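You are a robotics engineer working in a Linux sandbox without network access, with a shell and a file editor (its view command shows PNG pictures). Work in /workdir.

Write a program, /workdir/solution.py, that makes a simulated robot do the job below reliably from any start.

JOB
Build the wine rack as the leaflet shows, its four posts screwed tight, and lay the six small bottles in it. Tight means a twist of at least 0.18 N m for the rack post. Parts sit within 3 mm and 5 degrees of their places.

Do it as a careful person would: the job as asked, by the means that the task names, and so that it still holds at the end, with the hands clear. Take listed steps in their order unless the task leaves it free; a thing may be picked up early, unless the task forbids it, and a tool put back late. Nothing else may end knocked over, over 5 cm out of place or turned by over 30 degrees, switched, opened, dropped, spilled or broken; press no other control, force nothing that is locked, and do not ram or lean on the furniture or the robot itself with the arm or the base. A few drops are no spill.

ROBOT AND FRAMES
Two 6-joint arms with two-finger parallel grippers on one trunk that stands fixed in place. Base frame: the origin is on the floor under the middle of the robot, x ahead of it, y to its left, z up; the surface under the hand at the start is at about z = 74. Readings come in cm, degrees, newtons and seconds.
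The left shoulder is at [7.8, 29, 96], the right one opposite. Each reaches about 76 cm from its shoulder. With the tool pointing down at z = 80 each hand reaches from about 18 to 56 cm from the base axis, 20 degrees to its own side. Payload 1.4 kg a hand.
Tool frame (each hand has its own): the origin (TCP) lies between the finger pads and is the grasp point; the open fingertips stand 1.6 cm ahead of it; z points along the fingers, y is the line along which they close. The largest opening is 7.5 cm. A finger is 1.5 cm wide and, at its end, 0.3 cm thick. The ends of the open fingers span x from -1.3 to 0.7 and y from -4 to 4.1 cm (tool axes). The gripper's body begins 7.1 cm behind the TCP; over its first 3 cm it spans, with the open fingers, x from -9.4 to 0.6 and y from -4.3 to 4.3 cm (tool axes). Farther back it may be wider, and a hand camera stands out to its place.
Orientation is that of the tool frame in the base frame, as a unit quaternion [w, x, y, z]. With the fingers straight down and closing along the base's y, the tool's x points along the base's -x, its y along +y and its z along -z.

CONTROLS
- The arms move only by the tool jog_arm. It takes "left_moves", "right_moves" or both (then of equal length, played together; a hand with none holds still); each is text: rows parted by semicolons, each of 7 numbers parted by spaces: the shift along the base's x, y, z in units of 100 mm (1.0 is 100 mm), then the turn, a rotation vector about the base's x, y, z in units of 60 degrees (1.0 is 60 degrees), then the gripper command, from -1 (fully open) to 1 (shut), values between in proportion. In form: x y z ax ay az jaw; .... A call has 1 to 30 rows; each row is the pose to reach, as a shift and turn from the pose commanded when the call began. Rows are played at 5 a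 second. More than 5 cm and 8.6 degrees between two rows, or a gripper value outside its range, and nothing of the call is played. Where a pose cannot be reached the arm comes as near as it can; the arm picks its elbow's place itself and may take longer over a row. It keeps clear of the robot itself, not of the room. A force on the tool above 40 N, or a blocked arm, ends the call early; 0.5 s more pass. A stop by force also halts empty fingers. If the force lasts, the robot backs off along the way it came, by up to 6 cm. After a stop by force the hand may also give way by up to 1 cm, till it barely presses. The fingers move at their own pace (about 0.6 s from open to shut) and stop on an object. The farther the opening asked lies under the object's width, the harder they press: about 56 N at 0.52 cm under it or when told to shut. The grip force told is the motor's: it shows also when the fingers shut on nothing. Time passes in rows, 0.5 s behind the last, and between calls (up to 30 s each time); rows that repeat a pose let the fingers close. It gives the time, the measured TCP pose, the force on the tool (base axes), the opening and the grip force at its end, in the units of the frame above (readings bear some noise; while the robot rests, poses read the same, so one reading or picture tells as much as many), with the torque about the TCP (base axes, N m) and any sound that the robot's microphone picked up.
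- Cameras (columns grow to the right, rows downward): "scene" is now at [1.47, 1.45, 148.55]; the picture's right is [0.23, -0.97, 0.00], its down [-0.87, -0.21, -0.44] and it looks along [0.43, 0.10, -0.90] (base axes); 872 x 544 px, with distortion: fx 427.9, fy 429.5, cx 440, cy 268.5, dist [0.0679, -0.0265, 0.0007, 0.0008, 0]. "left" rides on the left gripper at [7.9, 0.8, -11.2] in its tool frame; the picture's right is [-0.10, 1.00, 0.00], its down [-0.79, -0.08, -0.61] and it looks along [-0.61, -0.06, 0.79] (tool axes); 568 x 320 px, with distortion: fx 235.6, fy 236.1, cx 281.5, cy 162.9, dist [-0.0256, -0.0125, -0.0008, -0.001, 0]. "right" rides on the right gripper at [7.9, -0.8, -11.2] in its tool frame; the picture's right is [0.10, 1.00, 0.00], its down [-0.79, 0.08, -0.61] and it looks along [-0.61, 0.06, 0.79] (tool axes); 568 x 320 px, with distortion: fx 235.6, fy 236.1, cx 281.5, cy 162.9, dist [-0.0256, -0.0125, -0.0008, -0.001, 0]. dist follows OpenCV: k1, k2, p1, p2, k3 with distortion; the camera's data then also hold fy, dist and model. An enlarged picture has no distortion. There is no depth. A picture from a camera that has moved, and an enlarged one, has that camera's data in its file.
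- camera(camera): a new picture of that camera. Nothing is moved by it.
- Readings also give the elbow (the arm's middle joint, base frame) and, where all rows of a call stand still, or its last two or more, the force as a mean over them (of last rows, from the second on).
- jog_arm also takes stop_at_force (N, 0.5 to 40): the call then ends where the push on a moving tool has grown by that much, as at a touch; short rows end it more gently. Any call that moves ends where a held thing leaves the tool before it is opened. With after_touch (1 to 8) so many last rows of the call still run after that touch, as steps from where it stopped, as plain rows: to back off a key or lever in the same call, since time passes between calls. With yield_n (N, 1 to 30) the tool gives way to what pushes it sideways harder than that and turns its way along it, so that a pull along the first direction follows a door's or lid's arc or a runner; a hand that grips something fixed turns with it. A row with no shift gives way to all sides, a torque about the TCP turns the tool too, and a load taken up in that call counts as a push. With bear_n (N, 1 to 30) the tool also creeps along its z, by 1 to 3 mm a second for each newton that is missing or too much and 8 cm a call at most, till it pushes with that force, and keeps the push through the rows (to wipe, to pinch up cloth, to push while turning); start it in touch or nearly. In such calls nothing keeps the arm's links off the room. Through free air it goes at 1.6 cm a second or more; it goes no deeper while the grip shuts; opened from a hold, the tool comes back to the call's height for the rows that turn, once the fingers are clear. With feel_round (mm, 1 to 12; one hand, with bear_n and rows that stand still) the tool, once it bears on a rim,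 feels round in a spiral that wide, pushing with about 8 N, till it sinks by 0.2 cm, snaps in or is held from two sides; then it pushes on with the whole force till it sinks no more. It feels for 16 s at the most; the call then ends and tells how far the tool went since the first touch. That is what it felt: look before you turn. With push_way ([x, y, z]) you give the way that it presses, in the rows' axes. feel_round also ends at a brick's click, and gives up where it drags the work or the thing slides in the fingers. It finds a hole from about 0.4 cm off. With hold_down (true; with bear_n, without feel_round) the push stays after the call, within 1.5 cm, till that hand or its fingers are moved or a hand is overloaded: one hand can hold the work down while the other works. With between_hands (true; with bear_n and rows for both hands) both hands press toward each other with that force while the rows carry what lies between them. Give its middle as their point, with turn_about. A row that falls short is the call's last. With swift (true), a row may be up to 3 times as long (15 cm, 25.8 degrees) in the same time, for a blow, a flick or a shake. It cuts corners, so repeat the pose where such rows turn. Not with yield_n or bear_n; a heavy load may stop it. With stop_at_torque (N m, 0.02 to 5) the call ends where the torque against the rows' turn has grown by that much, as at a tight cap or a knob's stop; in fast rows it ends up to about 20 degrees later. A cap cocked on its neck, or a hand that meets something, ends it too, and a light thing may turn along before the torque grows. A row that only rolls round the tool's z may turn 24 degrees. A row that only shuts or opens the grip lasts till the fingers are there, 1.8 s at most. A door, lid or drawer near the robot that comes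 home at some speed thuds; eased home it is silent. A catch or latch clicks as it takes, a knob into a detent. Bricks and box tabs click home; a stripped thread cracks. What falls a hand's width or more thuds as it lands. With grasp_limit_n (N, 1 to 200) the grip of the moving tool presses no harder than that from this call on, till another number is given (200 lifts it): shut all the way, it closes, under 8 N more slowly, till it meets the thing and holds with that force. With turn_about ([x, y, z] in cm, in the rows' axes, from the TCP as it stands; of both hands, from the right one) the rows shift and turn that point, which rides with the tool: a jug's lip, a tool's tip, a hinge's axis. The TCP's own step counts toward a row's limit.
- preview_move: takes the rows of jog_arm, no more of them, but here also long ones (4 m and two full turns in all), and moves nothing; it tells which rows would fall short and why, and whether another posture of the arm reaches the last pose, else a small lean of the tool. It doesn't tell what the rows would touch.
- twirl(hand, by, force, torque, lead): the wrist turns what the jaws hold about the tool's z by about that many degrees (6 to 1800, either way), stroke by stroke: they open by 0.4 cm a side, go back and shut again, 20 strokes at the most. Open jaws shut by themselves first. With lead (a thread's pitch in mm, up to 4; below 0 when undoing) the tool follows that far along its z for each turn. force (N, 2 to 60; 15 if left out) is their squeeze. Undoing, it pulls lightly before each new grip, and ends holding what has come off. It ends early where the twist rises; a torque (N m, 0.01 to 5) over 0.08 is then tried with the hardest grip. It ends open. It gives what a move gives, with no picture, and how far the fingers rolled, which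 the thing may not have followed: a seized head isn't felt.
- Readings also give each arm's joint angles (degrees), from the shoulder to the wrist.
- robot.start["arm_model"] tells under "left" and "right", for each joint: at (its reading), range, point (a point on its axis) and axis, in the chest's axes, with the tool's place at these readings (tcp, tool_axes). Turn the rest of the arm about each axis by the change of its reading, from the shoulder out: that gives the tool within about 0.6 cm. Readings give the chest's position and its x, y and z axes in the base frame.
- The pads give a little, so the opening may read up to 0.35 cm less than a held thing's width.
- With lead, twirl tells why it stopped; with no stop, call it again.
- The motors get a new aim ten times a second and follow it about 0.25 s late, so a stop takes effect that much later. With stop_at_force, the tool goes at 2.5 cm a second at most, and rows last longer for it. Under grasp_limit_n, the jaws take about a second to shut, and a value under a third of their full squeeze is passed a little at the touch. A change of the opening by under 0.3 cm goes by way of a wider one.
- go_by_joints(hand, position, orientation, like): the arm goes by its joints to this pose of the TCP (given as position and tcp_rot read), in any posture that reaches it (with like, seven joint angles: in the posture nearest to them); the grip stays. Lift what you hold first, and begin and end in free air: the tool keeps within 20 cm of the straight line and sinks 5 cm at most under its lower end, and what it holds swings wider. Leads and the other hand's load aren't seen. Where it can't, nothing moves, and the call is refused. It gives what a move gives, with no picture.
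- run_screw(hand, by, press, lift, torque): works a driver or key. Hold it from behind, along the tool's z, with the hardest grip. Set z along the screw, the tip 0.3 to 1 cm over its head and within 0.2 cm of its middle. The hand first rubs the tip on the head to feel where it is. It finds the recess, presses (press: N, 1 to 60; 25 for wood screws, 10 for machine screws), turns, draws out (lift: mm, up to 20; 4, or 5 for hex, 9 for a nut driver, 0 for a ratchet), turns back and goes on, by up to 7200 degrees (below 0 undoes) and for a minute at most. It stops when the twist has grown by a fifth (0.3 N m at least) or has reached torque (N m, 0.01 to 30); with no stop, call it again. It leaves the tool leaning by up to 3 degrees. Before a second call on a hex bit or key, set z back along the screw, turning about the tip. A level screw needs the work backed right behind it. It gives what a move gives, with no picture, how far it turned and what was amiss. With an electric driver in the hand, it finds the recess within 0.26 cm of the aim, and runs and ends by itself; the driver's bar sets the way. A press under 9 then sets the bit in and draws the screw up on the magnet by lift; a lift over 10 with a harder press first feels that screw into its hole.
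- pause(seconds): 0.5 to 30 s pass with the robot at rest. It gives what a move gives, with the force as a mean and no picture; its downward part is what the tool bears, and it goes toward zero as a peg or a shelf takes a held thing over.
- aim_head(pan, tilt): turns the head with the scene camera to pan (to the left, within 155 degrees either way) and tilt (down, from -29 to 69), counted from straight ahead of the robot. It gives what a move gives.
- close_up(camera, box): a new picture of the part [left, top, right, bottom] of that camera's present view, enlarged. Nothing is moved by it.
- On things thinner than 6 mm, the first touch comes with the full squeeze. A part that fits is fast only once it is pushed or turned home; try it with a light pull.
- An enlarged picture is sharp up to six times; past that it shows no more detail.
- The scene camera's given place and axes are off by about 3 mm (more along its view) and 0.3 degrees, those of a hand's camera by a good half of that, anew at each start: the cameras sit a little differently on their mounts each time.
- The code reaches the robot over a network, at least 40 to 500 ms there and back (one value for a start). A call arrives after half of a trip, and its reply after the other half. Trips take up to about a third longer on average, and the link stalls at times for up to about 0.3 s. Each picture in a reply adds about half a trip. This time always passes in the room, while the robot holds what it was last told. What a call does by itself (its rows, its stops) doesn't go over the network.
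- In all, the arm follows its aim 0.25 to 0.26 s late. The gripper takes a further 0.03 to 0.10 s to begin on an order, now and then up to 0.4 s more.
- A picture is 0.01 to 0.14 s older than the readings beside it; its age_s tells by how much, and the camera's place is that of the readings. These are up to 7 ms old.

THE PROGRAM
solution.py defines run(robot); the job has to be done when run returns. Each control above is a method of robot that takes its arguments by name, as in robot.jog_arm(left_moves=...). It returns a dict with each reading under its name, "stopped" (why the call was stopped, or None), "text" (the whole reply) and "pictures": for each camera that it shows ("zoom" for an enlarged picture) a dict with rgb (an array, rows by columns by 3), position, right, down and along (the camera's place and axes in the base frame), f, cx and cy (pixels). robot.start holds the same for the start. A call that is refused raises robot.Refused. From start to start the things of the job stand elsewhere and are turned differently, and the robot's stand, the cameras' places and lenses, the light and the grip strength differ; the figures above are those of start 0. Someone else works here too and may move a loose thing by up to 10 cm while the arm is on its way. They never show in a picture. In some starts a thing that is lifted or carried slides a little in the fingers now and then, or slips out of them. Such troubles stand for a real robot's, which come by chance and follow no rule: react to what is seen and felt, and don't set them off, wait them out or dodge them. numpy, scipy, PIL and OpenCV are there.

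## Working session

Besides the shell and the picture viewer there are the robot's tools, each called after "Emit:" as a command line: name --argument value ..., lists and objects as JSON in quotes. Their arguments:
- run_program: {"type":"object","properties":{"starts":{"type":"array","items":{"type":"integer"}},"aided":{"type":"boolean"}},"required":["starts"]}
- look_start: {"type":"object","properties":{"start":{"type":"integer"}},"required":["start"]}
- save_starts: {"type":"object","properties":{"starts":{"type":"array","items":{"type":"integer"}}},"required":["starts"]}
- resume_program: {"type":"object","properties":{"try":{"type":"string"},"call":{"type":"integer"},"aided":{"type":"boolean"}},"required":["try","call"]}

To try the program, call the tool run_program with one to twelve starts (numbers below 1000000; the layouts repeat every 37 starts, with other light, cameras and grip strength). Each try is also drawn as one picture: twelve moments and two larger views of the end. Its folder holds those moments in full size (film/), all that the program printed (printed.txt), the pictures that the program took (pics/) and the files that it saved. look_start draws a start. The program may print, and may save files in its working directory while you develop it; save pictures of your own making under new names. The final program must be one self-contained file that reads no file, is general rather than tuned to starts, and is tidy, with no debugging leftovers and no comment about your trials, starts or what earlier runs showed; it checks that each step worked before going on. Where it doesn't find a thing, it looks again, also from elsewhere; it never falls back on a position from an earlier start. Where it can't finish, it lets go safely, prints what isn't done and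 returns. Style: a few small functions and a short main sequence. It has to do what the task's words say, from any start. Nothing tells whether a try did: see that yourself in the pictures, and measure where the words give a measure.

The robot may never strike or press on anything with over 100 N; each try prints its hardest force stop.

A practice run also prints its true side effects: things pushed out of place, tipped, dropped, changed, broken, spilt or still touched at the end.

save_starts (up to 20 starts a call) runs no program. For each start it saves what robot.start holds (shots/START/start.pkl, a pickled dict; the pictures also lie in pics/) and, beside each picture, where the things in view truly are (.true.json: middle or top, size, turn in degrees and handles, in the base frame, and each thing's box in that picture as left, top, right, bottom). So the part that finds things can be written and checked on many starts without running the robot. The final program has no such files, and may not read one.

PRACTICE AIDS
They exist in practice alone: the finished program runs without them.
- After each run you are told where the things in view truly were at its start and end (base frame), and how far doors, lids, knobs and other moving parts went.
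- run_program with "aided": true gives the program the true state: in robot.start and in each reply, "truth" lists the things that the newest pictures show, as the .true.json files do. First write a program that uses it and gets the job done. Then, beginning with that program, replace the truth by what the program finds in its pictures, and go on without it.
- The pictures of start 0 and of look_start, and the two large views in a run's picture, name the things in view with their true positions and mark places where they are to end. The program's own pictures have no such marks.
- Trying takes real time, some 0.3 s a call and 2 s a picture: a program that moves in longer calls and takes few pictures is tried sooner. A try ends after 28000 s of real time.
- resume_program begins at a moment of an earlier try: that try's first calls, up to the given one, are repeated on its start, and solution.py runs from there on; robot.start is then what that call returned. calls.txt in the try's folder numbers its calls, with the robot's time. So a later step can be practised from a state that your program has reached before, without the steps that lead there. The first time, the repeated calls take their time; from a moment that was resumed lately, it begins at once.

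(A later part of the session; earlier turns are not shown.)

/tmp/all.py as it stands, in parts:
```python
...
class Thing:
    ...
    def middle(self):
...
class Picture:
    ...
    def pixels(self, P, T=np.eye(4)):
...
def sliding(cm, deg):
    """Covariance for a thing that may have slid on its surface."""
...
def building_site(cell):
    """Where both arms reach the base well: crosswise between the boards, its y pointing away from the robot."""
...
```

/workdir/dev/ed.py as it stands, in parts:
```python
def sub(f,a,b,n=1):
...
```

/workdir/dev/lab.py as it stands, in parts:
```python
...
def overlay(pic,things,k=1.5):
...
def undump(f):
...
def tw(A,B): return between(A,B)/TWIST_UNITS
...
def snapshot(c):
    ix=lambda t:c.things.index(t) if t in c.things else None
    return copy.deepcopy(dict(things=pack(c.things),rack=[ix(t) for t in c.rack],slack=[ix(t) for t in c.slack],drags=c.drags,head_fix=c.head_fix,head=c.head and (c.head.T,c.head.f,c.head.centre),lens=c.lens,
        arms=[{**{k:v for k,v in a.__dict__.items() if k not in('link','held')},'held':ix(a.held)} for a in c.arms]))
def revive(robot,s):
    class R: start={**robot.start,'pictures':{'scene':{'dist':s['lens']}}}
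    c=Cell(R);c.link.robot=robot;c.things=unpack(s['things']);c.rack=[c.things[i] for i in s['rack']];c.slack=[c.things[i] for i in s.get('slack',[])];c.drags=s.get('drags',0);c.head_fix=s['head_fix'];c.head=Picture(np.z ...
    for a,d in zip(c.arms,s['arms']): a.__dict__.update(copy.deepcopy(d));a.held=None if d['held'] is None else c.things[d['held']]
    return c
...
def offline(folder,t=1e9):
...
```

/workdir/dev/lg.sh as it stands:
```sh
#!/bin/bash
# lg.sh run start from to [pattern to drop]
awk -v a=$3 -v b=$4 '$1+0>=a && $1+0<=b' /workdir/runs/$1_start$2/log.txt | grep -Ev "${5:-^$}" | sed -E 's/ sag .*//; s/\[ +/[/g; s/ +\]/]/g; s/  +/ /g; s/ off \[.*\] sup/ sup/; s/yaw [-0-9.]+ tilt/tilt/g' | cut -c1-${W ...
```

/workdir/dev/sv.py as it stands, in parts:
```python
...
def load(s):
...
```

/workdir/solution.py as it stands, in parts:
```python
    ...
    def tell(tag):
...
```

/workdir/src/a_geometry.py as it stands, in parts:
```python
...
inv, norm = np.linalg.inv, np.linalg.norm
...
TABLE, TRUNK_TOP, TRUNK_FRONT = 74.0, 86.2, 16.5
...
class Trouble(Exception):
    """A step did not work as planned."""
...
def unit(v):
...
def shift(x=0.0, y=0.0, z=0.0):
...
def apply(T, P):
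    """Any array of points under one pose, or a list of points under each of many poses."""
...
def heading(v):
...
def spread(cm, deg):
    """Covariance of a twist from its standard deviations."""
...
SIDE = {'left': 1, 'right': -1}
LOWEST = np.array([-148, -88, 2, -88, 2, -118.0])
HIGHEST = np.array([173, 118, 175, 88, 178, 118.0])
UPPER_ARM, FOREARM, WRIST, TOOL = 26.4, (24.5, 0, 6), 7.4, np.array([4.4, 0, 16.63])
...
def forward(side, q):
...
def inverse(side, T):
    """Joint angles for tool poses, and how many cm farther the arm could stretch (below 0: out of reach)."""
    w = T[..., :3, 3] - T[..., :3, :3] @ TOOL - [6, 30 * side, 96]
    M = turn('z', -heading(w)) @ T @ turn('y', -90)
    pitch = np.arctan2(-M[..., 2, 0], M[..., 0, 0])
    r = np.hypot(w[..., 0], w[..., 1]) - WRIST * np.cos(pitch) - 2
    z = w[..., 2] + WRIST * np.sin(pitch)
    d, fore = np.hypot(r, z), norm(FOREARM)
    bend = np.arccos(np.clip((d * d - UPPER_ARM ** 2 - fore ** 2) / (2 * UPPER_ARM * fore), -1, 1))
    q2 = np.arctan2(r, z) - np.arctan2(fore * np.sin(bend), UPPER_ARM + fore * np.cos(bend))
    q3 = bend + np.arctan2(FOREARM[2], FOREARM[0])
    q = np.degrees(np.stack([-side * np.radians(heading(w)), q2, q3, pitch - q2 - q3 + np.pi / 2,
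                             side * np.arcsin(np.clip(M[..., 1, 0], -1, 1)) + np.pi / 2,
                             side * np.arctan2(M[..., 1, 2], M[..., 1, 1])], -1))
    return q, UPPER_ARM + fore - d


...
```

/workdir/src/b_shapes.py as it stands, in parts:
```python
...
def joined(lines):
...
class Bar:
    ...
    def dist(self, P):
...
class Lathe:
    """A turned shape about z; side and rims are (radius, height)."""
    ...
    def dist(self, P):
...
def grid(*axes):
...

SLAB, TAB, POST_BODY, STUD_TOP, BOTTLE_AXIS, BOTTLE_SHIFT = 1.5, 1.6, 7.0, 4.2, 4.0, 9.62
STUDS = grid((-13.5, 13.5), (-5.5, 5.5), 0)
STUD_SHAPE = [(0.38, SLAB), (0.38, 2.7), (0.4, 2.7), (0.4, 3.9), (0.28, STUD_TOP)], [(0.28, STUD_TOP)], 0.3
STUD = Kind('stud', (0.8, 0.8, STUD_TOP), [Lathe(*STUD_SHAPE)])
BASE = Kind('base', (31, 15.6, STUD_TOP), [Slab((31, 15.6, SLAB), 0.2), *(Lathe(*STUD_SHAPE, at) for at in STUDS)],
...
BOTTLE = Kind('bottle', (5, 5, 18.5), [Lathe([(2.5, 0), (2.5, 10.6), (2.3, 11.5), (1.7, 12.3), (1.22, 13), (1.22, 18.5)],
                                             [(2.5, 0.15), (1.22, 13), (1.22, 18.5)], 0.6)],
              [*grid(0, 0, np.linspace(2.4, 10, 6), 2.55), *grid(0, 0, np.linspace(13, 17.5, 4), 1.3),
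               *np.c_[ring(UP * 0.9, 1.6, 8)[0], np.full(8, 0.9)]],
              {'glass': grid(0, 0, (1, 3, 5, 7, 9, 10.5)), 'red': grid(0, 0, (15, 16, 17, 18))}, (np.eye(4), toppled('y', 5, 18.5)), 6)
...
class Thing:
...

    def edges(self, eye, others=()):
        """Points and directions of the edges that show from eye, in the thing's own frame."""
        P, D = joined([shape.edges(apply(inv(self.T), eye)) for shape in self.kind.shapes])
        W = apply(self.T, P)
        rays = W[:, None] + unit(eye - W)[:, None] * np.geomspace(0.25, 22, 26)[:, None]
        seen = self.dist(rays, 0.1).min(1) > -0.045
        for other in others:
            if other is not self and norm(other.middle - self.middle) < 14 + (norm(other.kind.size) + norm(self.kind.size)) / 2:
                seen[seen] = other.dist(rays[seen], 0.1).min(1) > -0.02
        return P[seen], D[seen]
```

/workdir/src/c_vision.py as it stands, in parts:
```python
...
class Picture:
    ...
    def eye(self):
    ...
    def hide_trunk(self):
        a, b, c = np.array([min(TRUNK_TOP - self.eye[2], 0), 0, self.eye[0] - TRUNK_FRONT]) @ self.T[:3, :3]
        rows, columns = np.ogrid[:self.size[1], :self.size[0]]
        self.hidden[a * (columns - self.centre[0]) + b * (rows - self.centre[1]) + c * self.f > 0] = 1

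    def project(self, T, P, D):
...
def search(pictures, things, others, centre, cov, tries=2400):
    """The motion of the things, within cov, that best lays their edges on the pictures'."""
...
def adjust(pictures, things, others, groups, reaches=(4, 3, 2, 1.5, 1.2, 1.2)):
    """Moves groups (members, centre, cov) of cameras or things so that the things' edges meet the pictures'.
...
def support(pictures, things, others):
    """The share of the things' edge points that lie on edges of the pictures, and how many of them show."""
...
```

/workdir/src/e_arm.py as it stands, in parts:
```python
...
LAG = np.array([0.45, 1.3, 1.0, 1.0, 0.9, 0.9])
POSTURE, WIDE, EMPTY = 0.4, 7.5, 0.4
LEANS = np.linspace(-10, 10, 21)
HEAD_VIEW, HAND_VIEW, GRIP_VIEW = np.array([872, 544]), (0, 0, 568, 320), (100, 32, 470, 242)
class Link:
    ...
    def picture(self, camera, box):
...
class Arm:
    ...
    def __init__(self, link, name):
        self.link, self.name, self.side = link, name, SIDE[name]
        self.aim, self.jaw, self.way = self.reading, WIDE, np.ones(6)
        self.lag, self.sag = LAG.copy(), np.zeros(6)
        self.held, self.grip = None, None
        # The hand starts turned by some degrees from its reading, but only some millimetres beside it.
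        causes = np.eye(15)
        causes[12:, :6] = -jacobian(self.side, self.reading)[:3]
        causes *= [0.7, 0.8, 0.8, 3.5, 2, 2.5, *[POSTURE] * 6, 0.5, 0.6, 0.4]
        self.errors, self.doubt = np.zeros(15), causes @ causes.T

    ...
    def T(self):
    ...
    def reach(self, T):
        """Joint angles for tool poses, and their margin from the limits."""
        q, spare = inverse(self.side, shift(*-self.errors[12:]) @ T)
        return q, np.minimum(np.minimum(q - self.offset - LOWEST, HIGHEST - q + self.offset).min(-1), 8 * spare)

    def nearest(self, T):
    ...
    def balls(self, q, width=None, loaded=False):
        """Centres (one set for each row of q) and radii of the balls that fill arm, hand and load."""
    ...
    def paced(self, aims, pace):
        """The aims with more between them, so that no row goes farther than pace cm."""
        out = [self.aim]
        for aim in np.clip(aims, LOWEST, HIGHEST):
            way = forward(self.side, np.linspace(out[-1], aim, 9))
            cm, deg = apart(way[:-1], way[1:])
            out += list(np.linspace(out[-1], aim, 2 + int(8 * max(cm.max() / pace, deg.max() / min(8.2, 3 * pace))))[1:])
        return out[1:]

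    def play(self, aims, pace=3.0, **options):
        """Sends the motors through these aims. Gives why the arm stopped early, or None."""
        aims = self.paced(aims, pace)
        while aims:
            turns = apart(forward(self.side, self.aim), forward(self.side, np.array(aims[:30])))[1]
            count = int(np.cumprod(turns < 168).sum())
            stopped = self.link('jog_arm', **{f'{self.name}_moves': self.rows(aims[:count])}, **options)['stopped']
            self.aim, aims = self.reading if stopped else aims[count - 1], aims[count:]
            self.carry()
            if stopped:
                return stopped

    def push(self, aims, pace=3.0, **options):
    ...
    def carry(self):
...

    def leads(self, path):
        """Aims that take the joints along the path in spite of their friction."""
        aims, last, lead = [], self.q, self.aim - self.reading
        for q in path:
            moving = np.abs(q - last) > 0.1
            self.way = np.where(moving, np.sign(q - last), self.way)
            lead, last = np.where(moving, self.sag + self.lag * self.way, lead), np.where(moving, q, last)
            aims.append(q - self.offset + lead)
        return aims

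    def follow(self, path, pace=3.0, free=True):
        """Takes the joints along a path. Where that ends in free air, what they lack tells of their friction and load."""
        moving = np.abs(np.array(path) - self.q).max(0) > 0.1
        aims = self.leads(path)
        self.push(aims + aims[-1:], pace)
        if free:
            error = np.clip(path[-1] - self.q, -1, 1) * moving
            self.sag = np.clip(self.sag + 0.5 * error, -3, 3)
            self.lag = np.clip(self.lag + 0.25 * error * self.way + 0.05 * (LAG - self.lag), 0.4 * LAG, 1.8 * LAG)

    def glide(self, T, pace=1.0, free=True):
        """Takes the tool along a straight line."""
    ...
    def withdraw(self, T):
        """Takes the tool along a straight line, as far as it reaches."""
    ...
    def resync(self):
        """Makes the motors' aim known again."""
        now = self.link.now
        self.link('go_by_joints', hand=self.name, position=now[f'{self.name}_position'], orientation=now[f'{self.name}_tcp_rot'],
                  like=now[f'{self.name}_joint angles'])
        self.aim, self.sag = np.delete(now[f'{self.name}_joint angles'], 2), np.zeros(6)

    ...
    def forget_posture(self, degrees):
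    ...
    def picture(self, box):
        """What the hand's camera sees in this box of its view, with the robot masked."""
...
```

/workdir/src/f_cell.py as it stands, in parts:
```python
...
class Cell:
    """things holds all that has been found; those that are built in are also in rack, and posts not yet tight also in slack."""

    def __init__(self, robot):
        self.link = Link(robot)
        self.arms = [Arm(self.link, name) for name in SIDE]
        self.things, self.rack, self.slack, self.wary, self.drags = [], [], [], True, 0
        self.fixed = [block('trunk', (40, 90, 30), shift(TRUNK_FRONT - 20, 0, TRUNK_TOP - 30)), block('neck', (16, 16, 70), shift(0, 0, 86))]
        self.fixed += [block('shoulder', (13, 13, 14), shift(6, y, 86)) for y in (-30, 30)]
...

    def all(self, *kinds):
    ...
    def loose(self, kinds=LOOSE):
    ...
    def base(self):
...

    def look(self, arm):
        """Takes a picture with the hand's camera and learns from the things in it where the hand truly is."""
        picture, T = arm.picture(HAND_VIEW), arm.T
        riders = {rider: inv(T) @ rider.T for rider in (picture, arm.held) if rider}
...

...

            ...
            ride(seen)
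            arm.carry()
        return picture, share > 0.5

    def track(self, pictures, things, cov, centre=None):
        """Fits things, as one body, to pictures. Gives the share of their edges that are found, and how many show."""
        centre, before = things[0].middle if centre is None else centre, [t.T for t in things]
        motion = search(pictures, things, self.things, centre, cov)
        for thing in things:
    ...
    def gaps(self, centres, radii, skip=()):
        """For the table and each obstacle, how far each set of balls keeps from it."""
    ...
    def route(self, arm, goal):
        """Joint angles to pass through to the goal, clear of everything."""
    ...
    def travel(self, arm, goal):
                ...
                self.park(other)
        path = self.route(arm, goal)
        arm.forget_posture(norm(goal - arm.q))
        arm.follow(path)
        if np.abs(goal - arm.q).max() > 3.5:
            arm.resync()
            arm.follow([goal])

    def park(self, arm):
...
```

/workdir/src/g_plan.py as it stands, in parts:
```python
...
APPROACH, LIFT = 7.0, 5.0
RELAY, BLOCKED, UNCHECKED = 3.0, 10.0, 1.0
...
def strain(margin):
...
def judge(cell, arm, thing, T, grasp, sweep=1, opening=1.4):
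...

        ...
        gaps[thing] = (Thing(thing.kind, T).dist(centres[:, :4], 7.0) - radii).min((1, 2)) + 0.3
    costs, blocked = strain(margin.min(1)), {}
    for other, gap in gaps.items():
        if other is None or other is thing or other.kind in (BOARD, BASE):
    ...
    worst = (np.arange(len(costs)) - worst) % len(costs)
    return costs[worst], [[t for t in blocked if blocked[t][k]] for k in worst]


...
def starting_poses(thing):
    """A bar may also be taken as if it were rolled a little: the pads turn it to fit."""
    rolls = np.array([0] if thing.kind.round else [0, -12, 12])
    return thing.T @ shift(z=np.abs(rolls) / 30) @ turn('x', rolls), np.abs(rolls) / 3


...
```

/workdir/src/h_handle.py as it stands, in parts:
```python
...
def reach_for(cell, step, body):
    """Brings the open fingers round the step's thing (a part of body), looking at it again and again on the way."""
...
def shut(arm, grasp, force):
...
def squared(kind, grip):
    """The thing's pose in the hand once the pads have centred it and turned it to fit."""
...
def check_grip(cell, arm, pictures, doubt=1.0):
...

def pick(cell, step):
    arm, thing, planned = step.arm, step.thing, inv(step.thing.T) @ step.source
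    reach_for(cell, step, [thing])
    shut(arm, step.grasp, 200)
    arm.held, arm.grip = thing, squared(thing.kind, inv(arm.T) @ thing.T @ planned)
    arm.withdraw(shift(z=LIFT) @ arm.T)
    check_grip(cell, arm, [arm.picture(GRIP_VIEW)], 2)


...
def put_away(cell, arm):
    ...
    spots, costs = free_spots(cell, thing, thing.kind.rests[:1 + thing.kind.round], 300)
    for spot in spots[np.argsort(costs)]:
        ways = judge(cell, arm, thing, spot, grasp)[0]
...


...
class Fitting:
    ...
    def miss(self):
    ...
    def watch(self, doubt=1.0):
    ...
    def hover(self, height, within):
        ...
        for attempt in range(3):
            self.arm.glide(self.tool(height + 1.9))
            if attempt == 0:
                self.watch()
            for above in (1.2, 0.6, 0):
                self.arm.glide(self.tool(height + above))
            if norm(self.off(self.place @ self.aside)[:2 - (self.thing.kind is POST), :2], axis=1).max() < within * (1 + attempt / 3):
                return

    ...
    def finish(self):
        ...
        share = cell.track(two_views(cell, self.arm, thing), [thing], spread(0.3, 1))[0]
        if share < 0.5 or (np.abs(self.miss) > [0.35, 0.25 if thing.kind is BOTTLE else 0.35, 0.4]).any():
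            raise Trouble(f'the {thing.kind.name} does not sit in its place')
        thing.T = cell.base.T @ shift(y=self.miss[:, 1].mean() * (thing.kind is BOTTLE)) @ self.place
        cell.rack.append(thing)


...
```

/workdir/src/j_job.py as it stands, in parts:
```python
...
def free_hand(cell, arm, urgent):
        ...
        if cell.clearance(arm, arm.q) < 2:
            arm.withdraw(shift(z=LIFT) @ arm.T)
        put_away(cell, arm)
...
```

```bash
cd /workdir; cp -r src dev/src_025
cat > dev/e1.py <<'P'
from ed import sub
# ---- geometry
sub('a_geometry.py',"LOWEST = np.array([-148, -88, 2, -88, 2, -118.0])\n","# The elbow could straighten farther, but a stretched arm sways and sags.\nLOWEST = np.array([-148, -88, 37, -88, 2, -118.0])\n")
sub('a_geometry.py','''"""Joint angles for tool poses, and how many cm farther the arm could stretch (below 0: out of reach)."""''','''"""Joint angles for tool poses; toward a pose that is too far the arm is stretched."""''')
sub('a_geometry.py','''    q = np.degrees(np.stack([-side * np.radians(heading(w)), q2, q3, pitch - q2 - q3 + np.pi / 2,
                             side * np.arcsin(np.clip(M[..., 1, 0], -1, 1)) + np.pi / 2,
                             side * np.arctan2(M[..., 1, 2], M[..., 1, 1])], -1))
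    return q, UPPER_ARM + fore - d
''','''    return np.degrees(np.stack([-side * np.radians(heading(w)), q2, q3, pitch - q2 - q3 + np.pi / 2,
                                side * np.arcsin(np.clip(M[..., 1, 0], -1, 1)) + np.pi / 2,
                                side * np.arctan2(M[..., 1, 2], M[..., 1, 1])], -1))
''')
# ---- shapes
sub('b_shapes.py','''    def edges(self, eye, others=()):
        """Points and directions of the edges that show from eye, in the thing's own frame."""
        P, D = joined([shape.edges(apply(inv(self.T), eye)) for shape in self.kind.shapes])
        W = apply(self.T, P)
        rays = W[:, None] + unit(eye - W)[:, None] * np.geomspace(0.25, 22, 26)[:, None]
        seen = self.dist(rays, 0.1).min(1) > -0.045
        for other in others:
            if other is not self and norm(other.middle - self.middle) < 14 + (norm(other.kind.size) + norm(self.kind.size)) / 2:
                seen[seen] = other.dist(rays[seen], 0.1).min(1) > -0.02
        return P[seen], D[seen]
''','''    def hides(self, P, eye, depth):
        """Which points it hides: their way to the eye passes through it, at least so deep."""
        P = apply(inv(self.T), np.vstack([P, eye]))
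        P, far = P[:-1], norm(P[-1] - P[:-1], axis=1)
        ways = (apply(inv(self.T), eye) - P) / far[:, None] + 1e-9
        walls = (self.kind.middle + np.multiply.outer([[-0.5], [0.5]], self.kind.size) - P) / ways
        enter, leave = walls.min(0).max(1).clip(0.25), np.minimum(walls.max(0).min(1), far)
        hidden = enter < leave
        if hidden.any():
            steps = enter[hidden, None] * (leave / enter)[hidden, None] ** np.linspace(0, 1, 20)
            rays = P[hidden, None] + ways[hidden, None] * steps[..., None]
            hidden[hidden] = np.min([shape.dist(rays) for shape in self.kind.shapes], (0, 2)) < -depth
        return hidden

    def edges(self, eye, others=()):
        """Points and directions of the edges that show from eye, in the thing's own frame."""
        P, D = joined([shape.edges(apply(inv(self.T), eye)) for shape in self.kind.shapes])
        W = apply(self.T, P)
        seen = ~self.hides(W, eye, 0.045)
        for other in others:
            if other is not self:
                seen[seen] = ~other.hides(W[seen], eye, 0.02)
        return P[seen], D[seen]
''')
sub('b_shapes.py','''        P = apply(inv(self.T), np.vstack([P, eye]))
        P, far = P[:-1], norm(P[-1] - P[:-1], axis=1)
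        ways = (apply(inv(self.T), eye) - P) / far[:, None] + 1e-9
''','''        P, eye = (apply(inv(self.T), points) for points in (P, eye))
        ways, far = unit(eye - P) + 1e-9, norm(eye - P, axis=1)
''')
sub('b_shapes.py',"[Lathe(*STUD_SHAPE)])","[Lathe(*STUD_SHAPE)], grid(0, 0, 3, 0.4))")
sub('b_shapes.py',"4.0, 9.62","4.0, 9.52")
# ---- vision
sub('c_vision.py','''        a, b, c = np.array([min(TRUNK_TOP - self.eye[2], 0), 0, self.eye[0] - TRUNK_FRONT]) @ self.T[:3, :3]
        rows, columns = np.ogrid[:self.size[1], :self.size[0]]
        self.hidden[a * (columns - self.centre[0]) + b * (rows - self.centre[1]) + c * self.f > 0] = 1
''','''        if self.eye[2] > TRUNK_TOP + 7:
            a, b, c = np.array([TRUNK_TOP - self.eye[2], 0, self.eye[0] - TRUNK_FRONT]) @ self.T[:3, :3]
            rows, columns = np.ogrid[:self.size[1], :self.size[0]]
            self.hidden[a * (columns - self.centre[0]) + b * (rows - self.centre[1]) + c * self.f > 0] = 1
''')
# ---- arm
sub('e_arm.py','''        q, spare = inverse(self.side, shift(*-self.errors[12:]) @ T)
        return q, np.minimum(np.minimum(q - self.offset - LOWEST, HIGHEST - q + self.offset).min(-1), 8 * spare)
''','''        q = inverse(self.side, shift(*-self.errors[12:]) @ T)
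        return q, np.minimum(q - self.offset - LOWEST, HIGHEST - q + self.offset).min(-1)
''')
sub('e_arm.py',"POSTURE, WIDE","BOTTLE_SAG = np.array([0, 1.5, 1.2, 10, 10, 0])\nPOSTURE, WIDE")
sub('e_arm.py',"self.held, self.grip = None, None","self.held, self.grip, self.astray = None, None, False")
sub('e_arm.py','''            out += list(np.linspace(out[-1], aim, 2 + int(8 * max(cm.max() / pace, deg.max() / min(8.2, 3 * pace))))[1:])
''','''            rows = max(8 * cm.max() / pace, max(8 * deg.max(), np.abs(aim - out[-1]).max()) / min(8.2, 3 * pace))
            out += list(np.linspace(out[-1], aim, 2 + int(rows))[1:])
''')
sub('e_arm.py','''            stopped = self.link('jog_arm', **{f'{self.name}_moves': self.rows(aims[:count])}, **options)['stopped']
            self.aim, aims = self.reading if stopped else aims[count - 1], aims[count:]
            self.carry()
            if stopped:
                return stopped
''','''            reply = self.link('jog_arm', **{f'{self.name}_moves': self.rows(aims[:count])}, **options)
            self.aim, aims = self.reading if reply['stopped'] else aims[count - 1], aims[count:]
            self.astray |= 'out of reach' in reply['text']
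            self.carry()
            if reply['stopped']:
                return reply['stopped']
''')
sub('e_arm.py','''    def leads(self, path):
        """Aims that take the joints along the path in spite of their friction."""
''','''    def load(self, q):
        """How far the motors have to aim beyond q to bear what the hand holds; only a bottle weighs enough to tell."""
        if not self.held or self.held.kind is not BOTTLE:
            return 0
        heights = (forward(self.side, q + np.eye(7, 6)) @ self.grip @ shift(z=7))[:, 2, 3]
        return BOTTLE_SAG * (heights[:6] - heights[6])

    def leads(self, path):
        """Aims that take the joints along the path in spite of their friction and load."""
''')
sub('e_arm.py',"np.where(moving, self.sag + self.lag * self.way, lead)","np.where(moving, self.sag + self.load(q) + self.lag * self.way, lead)")
sub('e_arm.py','''    def follow(self, path, pace=3.0, free=True):''','''    def follow(self, path, pace=3.0, free=True, rest=1):''')
sub('e_arm.py',"self.push(aims + aims[-1:], pace)","self.push(aims + aims[-1:] * rest, pace)")
sub('e_arm.py',"self.aim, self.sag = np.delete(now[f'{self.name}_joint angles'], 2), np.zeros(6)","self.aim, self.sag, self.astray = np.delete(now[f'{self.name}_joint angles'], 2), np.zeros(6), False")
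# ---- cell
sub('f_cell.py',"self.things, self.rack, self.slack, self.wary, self.drags = [], [], [], True, 0","self.things, self.rack, self.slack, self.misses, self.wary, self.drags = [], [], [], [], True, 0")
sub('f_cell.py','''    """things holds all that has been found; those that are built in are also in rack, and posts not yet tight also in slack."""''',
'''    """things holds all that has been found; those that are built in are also in rack, and posts not yet tight also in slack.

    misses holds the arm and the tool's pose of each grasp that has failed."""''')
sub('f_cell.py','''        path = self.route(arm, goal)
        arm.forget_posture(norm(goal - arm.q))
        arm.follow(path)
        if np.abs(goal - arm.q).max() > 3.5:
            arm.resync()
            arm.follow([goal])
''','''        if arm.astray:
            arm.resync()
        path = self.route(arm, goal)
        arm.forget_posture(norm(goal - arm.q))
        arm.follow(path, rest=4)
        if arm.astray or np.abs(goal - arm.q).max() > 5:
            arm.resync()
        if np.abs(goal - arm.q).max() > 2.5:
            arm.follow([goal], rest=3)
''')
sub('f_cell.py','''    def look(self, arm):
        """Takes a picture with the hand's camera and learns from the things in it where the hand truly is."""
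''','''    def look(self, arm, again=True):
        """Takes a picture with the hand's camera and learns from the things in it where the hand truly is."""
''')
sub('f_cell.py','''            arm.carry()
        return picture, share > 0.5
''','''            arm.carry()
        elif again:
            self.link('pause', seconds=1.5)
            arm.carry()
            return self.look(arm, False)
        return picture, share > 0.5
''')
# ---- plan
sub('g_plan.py','''    costs, blocked = strain(margin.min(1)), {}
''','''    # The robot keeps its arms off the trunk by their readings, not by where they truly are.
    as_read = cell.fixed[0].dist(arm.balls(q - arm.offset, grasp.width + opening)[0] - arm.errors[12:]) - radii
    costs, blocked = strain(margin.min(1)) + 3 * np.exp(-as_read.min((1, 2)).clip(-3) / 0.9), {}
    for cm, deg in (apart(tool, tools) for other, tool in cell.misses if other is arm):
        costs += 1.5 * ((cm < 3) & (deg < 25))
    lifted = apply(shift(z=np.linspace(0, LIFT, 4)) @ T, thing.kind.balls[:, :3])
    crowding = [t for t, gap in cell.gaps(lifted, thing.kind.balls[:, 3], [thing]).items() if gap.min() < -0.6 and t in cell.loose()]
''')
sub('g_plan.py',"return costs[worst], [[t for t in blocked if blocked[t][k]] for k in worst]","return costs[worst] + BLOCKED * len(crowding), [crowding + [t for t in blocked if blocked[t][k]] for k in worst]")
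sub('g_plan.py',"[0, -12, 12])","[0, -12, 12, -24, 24])")
# ---- handle
sub('h_handle.py','''    reach_for(cell, step, [thing])
    shut(arm, step.grasp, 200)
    arm.held, arm.grip = thing, squared(thing.kind, inv(arm.T) @ thing.T @ planned)
    arm.withdraw(shift(z=LIFT) @ arm.T)
    check_grip(cell, arm, [arm.picture(GRIP_VIEW)], 2)
''','''    cell.misses.append((arm, step.source @ step.grasp.G))
    reach_for(cell, step, [thing])
    shut(arm, step.grasp, 200)
    arm.held, arm.grip = thing, squared(thing.kind, inv(arm.T) @ thing.T @ planned)
    lift(arm, LIFT + 2 * (thing.kind is BOTTLE))
    check_grip(cell, arm, [arm.picture(GRIP_VIEW)], 2)
    cell.misses.pop()
''')
sub('h_handle.py','''def pick(cell, step):''','''def lift(arm, height):
    top = shift(z=height) @ arm.T
    for _ in range(3):
        if (top - arm.T)[2, 3] > 1.2:
            arm.withdraw(top)


def pick(cell, step):''')
sub('h_handle.py',"(np.abs(self.miss) > [0.35, 0.25 if thing.kind is BOTTLE else 0.35, 0.4]).any()","(np.abs(self.miss) > ([0.6, 0.55, 0.8] if thing.kind is BOTTLE else [0.35, 0.35, 0.4])).any()")
sub('h_handle.py',"        thing.T = cell.base.T @ shift(y=self.miss[:, 1].mean() * (thing.kind is BOTTLE)) @ self.place\n","        thing.T = cell.base.T @ shift(y=self.miss[:, 1].mean() / 2 * (thing.kind is BOTTLE)) @ self.place\n")
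sub('h_handle.py','''            self.arm.glide(self.tool(height + 1.9))
            if attempt == 0:
                self.watch()
            for above in (1.2, 0.6, 0):
                self.arm.glide(self.tool(height + above))
''','''            for above in (1.9, 1.2, 0.6, 0):
                self.arm.glide(self.tool(height + above))
                if attempt == 0 and above > 1.5:
                    self.watch()
                if self.miss[:, 2].min() > height + above + 2:
                    raise Trouble(f'something is in the way of the {self.thing.kind.name}')
''')
sub('h_handle.py','''    for spot in spots[np.argsort(costs)]:''','''    for spot in spots[np.argsort(costs + 3 * (cell.base.dist(spots[:, :3, 3]) < 5))]:''')
sub('h_handle.py',"            arm.withdraw(shift(z=LIFT) @ arm.T)" ,"X",0) if 0 else None
sub('j_job.py',"            arm.withdraw(shift(z=LIFT) @ arm.T)","            lift(arm, LIFT)")
sub('dev/lab.py',"drags=c.drags,","drags=c.drags,misses=[(c.arms.index(a),T) for a,T in c.misses],")
sub('dev/lab.py',"c.drags=s.get('drags',0);","c.drags=s.get('drags',0);c.misses=[(c.arms[a],T) for a,T in s.get('misses',[])];")
P
cd dev; python3 e1.py; cat t8.py; cat > t28.py <<'P'
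"""replay of looks on dumps: support before / after fit"""
from lab import *
for run,ns in (('52',(355,371,387,399,471,506,554)),('40',(498,506,678,871,895)),('44',(604,612,674)),('48',(399,)),('51',(228,370)),('53',(308,310,339)),('55',(522,)),('47',(40,100,200,300,400))):
    for n in ns:
        f=glob.glob(f'/workdir/runs/025_start{run}/d/{n:03d}_*')[0];p,th=undump(f);t0=time.process_time()
        cen=p.eye+p.T[:3,2]*13;L=[t for t in th if t.dist(cen,40)<40]
        s0=support([p],L,th);T=p.T;cov=spread(.4,.7)
        p.T=inv(search([p],L,th,cen,cov))@p.T;adjust([p],L,th,[([p],cen,cov)]);s=support([p],L,th)
        print(run,n,f[-9:-4],'%.2f %d -> %.2f %d'%(*s0,*s),tw(T,p.T),'%.2fs'%(time.process_time()-t0))
P
python3 t28.py
```

```text
"""dry run of the planner: things jump to their goals"""
from lab import *
import lab
def dry(c):
    n=0;c.base.T=building_site(c);t0=time.process_time();out=[]
    for t in c.loose():
        if (c.base.dist(t.balls[0])-t.balls[1]).min()<.5:
            sp,_=free_spots(c,t,t.kind.rests[:1]);t.T=sp[np.argmax(np.abs(sp[:,1,3]-c.base.T[1,3])>25)];out.append('(cleared '+t.kind.name+')')
    for name,groups in LEAFLET_STEPS.items():
        for kind,slots in groups:
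            slots=list(slots);k=0
            while slots and c.loose([kind]):
                k+=1
                if k>14: out.append('LOOP');return out
                try:
                    s=best_step(c,c.loose([kind]),c.base.T@np.array(slots));tag=''
                    while s.blockers and len(tag)<3: s=step_aside(c,s.blockers[0]);tag+='!'
                except Trouble as e: out.append(f'FAIL {e} {[nm(t) for t in c.loose([kind])]}');break
                a=nm(s.thing);s.thing.T=s.goal;gi=[g is s.grasp for g in GRASPS[s.thing.kind]].index(True)
                if s.final: c.rack.append(s.thing);slots.pop(int(np.argmin([norm((c.base.T@x)[:3,3]-s.goal[:3,3]) for x in slots])))
                out.append(f'{tag}{a if not s.final or s.cost>4 else a[0]}{s.arm.name[0].upper()}{gi}:{s.cost:.1f}'+('' if s.final else '>'+nm(s.thing)[len(s.thing.kind.name):]))
    return out+[f'{time.process_time()-t0:.0f}s']
for f in sys.argv[1:]:
    c=offline(f);c.rack=c.all(BASE);print(f,*dry(c),flush=True)
52 355 _look 0.66 357 -> 0.69 361 [ 0.01  0.    0.05 -0.3   0.19 -0.04] 0.32s
52 371 _look 0.46 356 -> 0.65 357 [ 0.14  0.02  0.17 -0.17  0.28 -0.09] 0.44s
52 387 _look 0.40 363 -> 0.63 356 [ 0.21  0.13  0.12 -0.25  0.07 -0.19] 0.35s
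52 399 _look 0.33 350 -> 0.64 347 [ 0.06  0.05  0.03 -0.04 -0.35 -0.71] 0.32s
52 471 _look 0.22 307 -> 0.48 319 [ 0.19  0.63  0.47  0.1  -0.7   0.32] 0.33s
52 506 _look 0.15 362 -> 0.49 352 [ 0.14  0.08  0.03  0.03 -1.06 -0.14] 0.33s
52 554 _look 0.18 317 -> 0.42 286 [-0.79 -0.06 -0.73 -1.56  0.82  0.62] 0.47s
40 498 _look 0.43 446 -> 0.61 437 [ 0.08 -0.3  -0.1   0.4  -0.45  0.04] 0.47s
40 506 _look 0.36 444 -> 0.68 434 [ 0.09 -0.11  0.04  0.21 -0.6   0.29] 0.45s
40 678 _look 0.42 305 -> 0.70 301 [-0.   -0.15  0.18 -0.02 -0.34  0.45] 0.50s
40 871 _look 0.51 487 -> 0.60 488 [-0.   -0.03  0.08  0.03 -0.01 -0.14] 0.52s
40 895 _look 0.37 472 -> 0.61 484 [-0.   -0.06  0.25  0.23 -0.06  0.1 ] 0.50s
44 604 _look 0.43 616 -> 0.65 584 [ 0.24 -0.04 -0.03  0.33 -0.18  0.27] 0.49s
44 612 _look 0.40 576 -> 0.64 590 [-0.17 -0.22  0.09 -0.07 -0.18  0.09] 0.46s
44 674 _look 0.65 297 -> 0.70 287 [ 0.03  0.02 -0.03 -0.11 -0.09 -0.03] 0.37s
48 399 _look 0.54 415 -> 0.69 413 [ 0.03  0.01  0.1  -0.41 -0.12 -0.11] 0.39s
51 228 _look 0.79 129 -> 0.82 128 [-0.17 -0.04  0.06  0.01  0.09 -0.11] 0.24s
51 370 _look 0.71 515 -> 0.76 518 [-0.05 -0.01 -0.03 -0.06 -0.19  0.18] 0.45s
53 308 _look 0.20 490 -> 0.43 499 [ 0.02  0.07  0.03  0.29 -0.32 -0.06] 0.24s
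53 310 _look 0.31 415 -> 0.45 424 [-0.13 -0.01  0.18  0.05 -0.11 -0.69] 0.22s
53 339 _look 0.28 437 -> 0.48 461 [-0.68 -0.47  0.27  0.07 -0.39 -2.08] 0.26s
55 522 _look 0.40 117 -> 0.64 127 [-0.01 -0.14  0.16  0.37 -1.88  0.37] 0.33s
47 40 track 0.86 469 -> 0.85 468 [ 0.03  0.01 -0.02 -0.07  0.04 -0.02] 0.38s
47 100 track 0.00 0 -> 0.00 0 [0. 0. 0. 0. 0. 0.] 0.00s
47 200 _look 0.75 439 -> 0.75 439 [-0.   -0.    0.   -0.02 -0.    0.01] 0.32s
47 300 track 0.71 595 -> 0.77 595 [-0.03  0.1  -0.06 -0.13 -0.16 -0.15] 0.43s
47 400 track 0.60 390 -> 0.74 392 [-0.02  0.01 -0.02 -0.14 -0.19 -0.02] 0.44s
```

```bash
cd /workdir; dev/lg.sh 025 53 1085 1152 "views|>>|move" | cut -c1-130 | grep -E "PICK|look" | head; python3 dev/show.py 025:53 308 339
```

```text
 1085.5 PICK call 648 r bottle(28,-49,83.2) g2 cost 3.6 -> [46.87 8.76 79.5] FINAL [] true-model [0.32 0.09 -0.04] tilt 0
 1135.2 PICK call 683 r bottle(55,-43,83.2) g2 cost 3.8 -> [46.59 -6.22 79.5] FINAL [] true-model [0.26 0.1 0.02] tilt 0
```

View /workdir/dev/t.png

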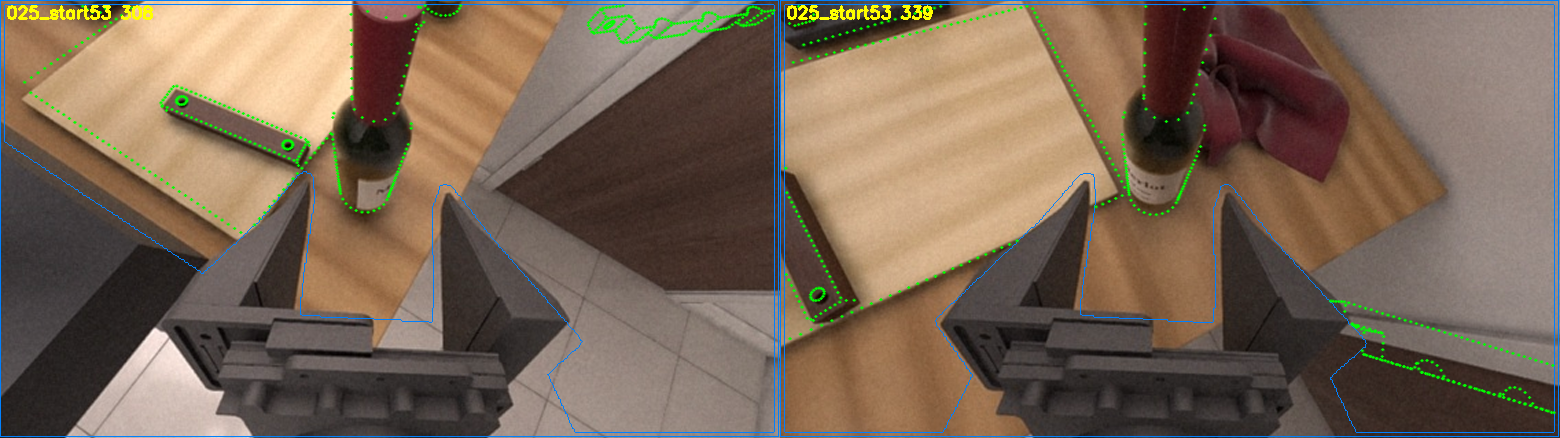

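```bash
cd /workdir; grep -E " find |WEEDED" runs/025_start53/log.txt | cut -c1-420 | head -24; cd dev; python3 - <<'P'
from lab import *
for s in (37,38,40,44,45,47,48,51,52,53,54,55):
    c=offline(f'025_start{s}',62);B=c.all(BOARD)
    print(s,[(b.middle[:2].round(1),heading(b.T[:3,0]).round(1)) for b in B],[(l.middle[:2].round(1)) for l in c.all(LEAFLET)],'y-mid',np.ptp([t.middle[1] for t in c.loose()]).round(), np.round([f([t.middle[1] for t in c.loose()])-np.mean([b.middle[1] for b in B]) for f in (min,max)]))
P
```

```text
   13.0  find 1 3.9s ['base(37,1,76.1) 0.84', 'leaflet(67,2,87.5) 0.92', 'board(36,35,74.4) 0.75', 'board(36,-30,74.4) 0.78', 'bottle(38,-49,83.2) 0.83', 'bottle(56,-44,83.2) 0.87', 'bottle(34,40,84.0) 0.89', 'bottle(26,49,83.2) 0.80', 'bottle(28,-49,83.2) 0.77', 'bottle(50,11,83.2) 0.91', 'neck rail(35,-19,76.6) 0.89', 'neck rail(74,-73,75.0) 0.60', 'bottle rail(35,-24,76.2) 0.91', 'bottle rail(35,29,76.2) 0.93', 'c
  521.8  WEEDED ['bottle(26,48,83.3)']
  526.5  find 163 0.4s ['bottle(26,48,84.0) 0.77'] lacking []
 1202.9  WEEDED ['bottle(46,42,84.0)']
 1209.1  find 370 0.3s ['bottle(46,44,84.0) 0.83'] lacking []
37 [(array([35.6, 34.5]), np.float64(-0.0)), (array([ 35.6, -29.7]), np.float64(0.0))] [array([66.4,  0.1])] y-mid 99.0 [-45.  54.]
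38 [(array([ 36. , -29.2]), np.float64(179.9)), (array([35.7, 35.4]), np.float64(177.9))] [array([64. ,  7.4])] y-mid 107.0 [-50.  58.]
40 [(array([ 35.6, -45. ]), np.float64(0.1)), (array([35.6, 19.3]), np.float64(179.8))] [array([ 64.7, -19.3])] y-mid 104.0 [-51.  53.]
44 [(array([40.2, 30.7]), np.float64(-177.8)), (array([ 39.8, -34.6]), np.float64(0.1))] [array([70.9, -0.8])] y-mid 96.0 [-51.  45.]
45 [(array([35.8, 29.7]), np.float64(-179.6)), (array([ 36.1, -34.4]), np.float64(-179.6))] [array([63.7, -2.3])] y-mid 106.0 [-58.  48.]
47 [(array([35.6, 24.8]), np.float64(-179.9)), (array([ 34. , -38.4]), np.float64(-0.3))] [array([67. , -9.9])] y-mid 101.0 [-51.  50.]
48 [(array([ 39.8, -29.8]), np.float64(0.3)), (array([35.9, 34.4]), np.float64(0.2))] [array([69. ,  2.3])] y-mid 114.0 [-58.  57.]
51 [(array([35.9, 19.4]), np.float64(-0.1)), (array([ 34.8, -44.7]), np.float64(0.0))] [array([ 66.3, -16.6])] y-mid 106.0 [-49.  56.]
52 [(array([ 36.6, -33.3]), np.float64(0.1)), (array([36.4, 29.7]), np.float64(0.2))] [array([67.5, -0.6])] y-mid 103.0 [-51.  52.]
53 [(array([35.6, 35.1]), np.float64(180.0)), (array([ 35.6, -29.5]), np.float64(0.0))] [array([67.2,  1.8])] y-mid 130.0 [-76.  55.]
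54 [(array([35.7, 24.6]), np.float64(179.9)), (array([ 34.6, -39.3]), np.float64(180.0))] [array([62.7, -7.2])] y-mid 113.0 [-57.  57.]
55 [(array([ 35.6, -29.7]), np.float64(1.2)), (array([35.6, 34. ]), np.float64(-0.5))] [array([66.5,  8.5])] y-mid 100.0 [-50.  50.]
```

```bash
cd /workdir; python3 - <<'P'
import re,glob,collections
D=collections.defaultdict(list)
for f in glob.glob('runs/02[25]_*/log.txt'):
    for l in open(f):
        if ' find ' in l:
            for k,x,y,z,s in re.findall(r"'([a-z ]+)\(([-0-9]+),([-0-9]+),([0-9.]+)\) ([0-9.]+)'",l): D[k].append((float(s),f[5:16].replace('_start',':'),int(float(l.split()[0])),x,y,z))
for k,L in D.items():
    L.sort();print(k,len(L),'median',L[len(L)//2][0]);print('   ',' '.join(f'{s:.2f}@{r}t{t}({x},{y},{z})' for s,r,t,x,y,z in L[:14] if s<.8))
P
```

```text
base 24 median 0.88
    0.37@022:40t17(38,-12,76.1) 0.37@025:40t17(38,-12,76.1) 0.60@022:46t14(38,3,76.1) 0.63@022:37t15(41,2,76.1) 0.64@025:37t15(41,2,76.1) 0.74@025:54t13(35,-3,76.1) 0.78@022:39t12(46,-10,76.1) 0.79@025:44t15(49,-2,76.1)
leaflet 24 median 1.0
    0.79@022:46t14(67,3,88.1)
board 48 median 0.73
    0.08@025:48t16(36,34,74.4) 0.11@022:63t13(36,-34,74.4) 0.14@025:47t15(34,-38,74.4) 0.22@022:63t13(36,30,74.4) 0.27@022:62t13(40,34,74.4) 0.44@025:37t15(35,-30,74.4) 0.45@022:37t15(35,-30,74.4) 0.46@025:55t15(35,34,74.4) 0.53@025:45t14(36,30,74.4) 0.55@025:52t15(37,-33,74.4) 0.56@022:46t14(40,-30,74.4) 0.57@022:44t15(39,-34,74.4) 0.57@025:44t15(39,-34,74.4) 0.58@025:48t16(40,-30,74.4)
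bottle 157 median 0.82
    0.55@022:46t14(29,60,76.5) 0.64@025:52t1317(20,-9,83.2) 0.65@022:62t13(71,-37,76.5) 0.65@025:40t17(66,-52,76.5) 0.65@025:52t1978(35,-63,76.5) 0.66@025:45t14(45,-60,76.5) 0.67@022:44t15(43,43,84.0) 0.67@022:51t16(24,20,77.3) 0.68@025:54t13(47,-64,76.5) 0.69@022:39t12(62,-66,76.5) 0.69@022:63t13(22,41,84.0) 0.69@025:44t15(43,43,84.0) 0.69@025:51t16(24,20,77.3) 0.69@025:52t2124(75,-46,76.5)
neck rail 50 median 0.94
    0.60@025:53t13(74,-73,75.0) 0.72@022:51t16(31,-0,75.8) 0.74@022:40t17(36,8,76.6) 0.74@025:40t17(36,8,76.6) 0.75@025:51t16(31,-0,75.8) 0.76@022:40t17(43,-65,75.8) 0.77@025:40t17(43,-65,75.8) 0.79@022:37t15(35,24,76.6)
bottle rail 57 median 0.93
    0.50@025:37t1754(32,-16,75.4) 0.56@025:37t817(55,26,75.4) 0.58@025:37t1259(51,29,76.2) 0.60@025:37t1094(53,35,75.7) 0.61@025:37t1573(50,29,75.8) 0.62@025:37t190(43,2,76.5) 0.66@025:37t1652(53,34,75.7) 0.73@022:40t17(36,14,76.2) 0.73@025:40t17(35,-39,76.2) 0.73@025:40t17(36,14,76.2) 0.74@022:40t17(35,-39,76.2) 0.79@025:38t16(32,-47,75.4)
cross tie 52 median 0.97
    0.61@025:40t2649(67,-76,75.2)
post 110 median 0.95
    0.51@022:40t737(49,31,79.8) 0.52@022:40t70(53,15,79.0) 0.53@025:40t839(51,-33,79.8) 0.56@022:63t1077(41,50,79.0) 0.61@022:40t110(51,-21,79.0) 0.65@025:40t839(20,-4,75.3) 0.67@022:40t1117(20,-4,75.3) 0.70@022:50t15(62,48,79.0) 0.72@022:44t1147(62,12,75.3) 0.74@022:50t15(61,3,79.0) 0.75@022:38t38(19,12,79.0)
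```

```bash
cd /workdir/dev; cat > t29.py <<'P'
from lab import *
for f in sorted(glob.glob('/workdir/runs/025_start*/d/001_*')):
    p,th=undump(f);c=offline(f.split('/')[3],30);p.T=c.head_fix@p.T;th=c.things
    B=sorted([t for t in th if t.kind is BOARD],key=lambda t:t.middle[1]);s0=[support([p],[b],th)[0] for b in B];m0=[b.middle for b in B]
    best=None
    for b in list(B):
        T=shift(b.middle[0],b.middle[1]+(32.1 if b is B[0] else -32.1),TABLE)
        N=[Thing(BOARD,T@shift(y=y)) for y in (-32.1,32.1)];o=[t for t in th if t.kind is not BOARD]
        M=search([p],N,o,T[:3,3],sliding(1.5,.5))
        for n in N: n.T=M@n.T
        adjust([p],N,o,[(N,T[:3,3],sliding(1,1))]);adjust([p],N,o,[([n],n.middle,sliding(.3,.5)) for n in N])
        s=support([p],N,o)[0]
        if not best or s>best[0]: best=s,N
    s,N=best
    print(f[14:25],np.round(s0,2),'->',round(s,2),[round(support([p],[n],o)[0],2) for n in N],'d',(N[1].middle-N[0].middle)[:2],'yaw',[heading(n.T[:3,0]).round(1).item() for n in N],'moved',[(n.middle-m)[:2] for n,m in zip(N,m0)],N[0].middle[0].round(1))
P
python3 t29.py
```

```text
025_start37 [0.75 0.55] -> 0.59 [np.float64(0.63), np.float64(0.55)] d [ 0.01 64.12] yaw [0.0, -0.0] moved [array([0.  , 0.11]), array([ 0.01, -0.  ])] 35.6
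025_start38 [0.68 0.67] -> 0.67 [np.float64(0.68), np.float64(0.66)] d [ 0.15 64.25] yaw [-0.2, -0.2] moved [array([0., 0.]), array([ 0.42, -0.4 ])] 36.0
025_start40 [0.51 0.74] -> 0.6 [np.float64(0.51), np.float64(0.68)] d [-0.03 64.28] yaw [0.1, -0.2] moved [array([-0.,  0.]), array([-0.  ,  0.01])] 35.6
025_start44 [0.58 0.57] -> 0.49 [np.float64(0.59), np.float64(0.37)] d [ 0.48 64.76] yaw [0.1, 0.2] moved [array([ 0.31, -0.  ]), array([ 0.35, -0.52])] 40.1
025_start45 [0.57 0.54] -> 0.55 [np.float64(0.57), np.float64(0.54)] d [-0.37 64.13] yaw [0.4, 0.3] moved [array([-0.,  0.]), array([0.  , 0.01])] 36.1
025_start47 [0.59 0.66] -> 0.62 [np.float64(0.53), np.float64(0.71)] d [ 0.7  64.18] yaw [-0.3, -0.0] moved [array([-0.01, -1.03]), array([-0.96, -0.01])] 34.0
025_start48 [0.8  0.57] -> 0.74 [np.float64(0.84), np.float64(0.62)] d [-0.22 64.24] yaw [0.3, 0.2] moved [array([0.58, 0.01]), array([4.26, 0.01])] 40.4
025_start51 [0.65 0.59] -> 0.61 [np.float64(0.64), np.float64(0.58)] d [-0.03 63.95] yaw [-0.0, 0.2] moved [array([0.01, 0.01]), array([-1.06, -0.14])] 34.9
025_start52 [0.55 0.7 ] -> 0.52 [np.float64(0.34), np.float64(0.7)] d [-0.14 64.2 ] yaw [0.1, 0.1] moved [array([ 0.  , -1.24]), array([-0.,  0.])] 36.6
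025_start53 [0.74 0.6 ] -> 0.65 [np.float64(0.73), np.float64(0.56)] d [ 0.05 63.99] yaw [0.0, -0.0] moved [array([-0.,  0.]), array([ 0.  , -0.59])] 35.6
025_start54 [0.53 0.58] -> 0.56 [np.float64(0.54), np.float64(0.57)] d [ 0.1  63.94] yaw [-0.0, -0.1] moved [array([0.95, 0.  ]), array([-0., -0.])] 35.5
025_start55 [0.63 0.57] -> 0.57 [np.float64(0.56), np.float64(0.58)] d [-0.   64.73] yaw [1.2, -0.5] moved [array([ 0.03, -1.03]), array([0.  , 0.01])] 35.6
```

```bash
cd /workdir/dev; cat > t30.py <<'P'
from lab import *
ims=[]
for s in (44,52,47):
    p,th=undump(f'/workdir/runs/025_start{s}/d/001_find.pkl');c=offline(f'025_start{s}',30);p.T=c.head_fix@p.T
    im=overlay(p,c.all(BOARD),1);u=p.pixels(np.array([[58,54,74],[16,-56,74.]])+[0,building_site(c)[1,3],0]).astype(int)
    ims.append(cv2.resize(im[u[0,1]:u[1,1],u[0,0]:u[1,0]],(1500,570)))
cv2.imwrite('t.png',np.vstack(ims))
P
python3 t30.py
```

```text
(no output)
```

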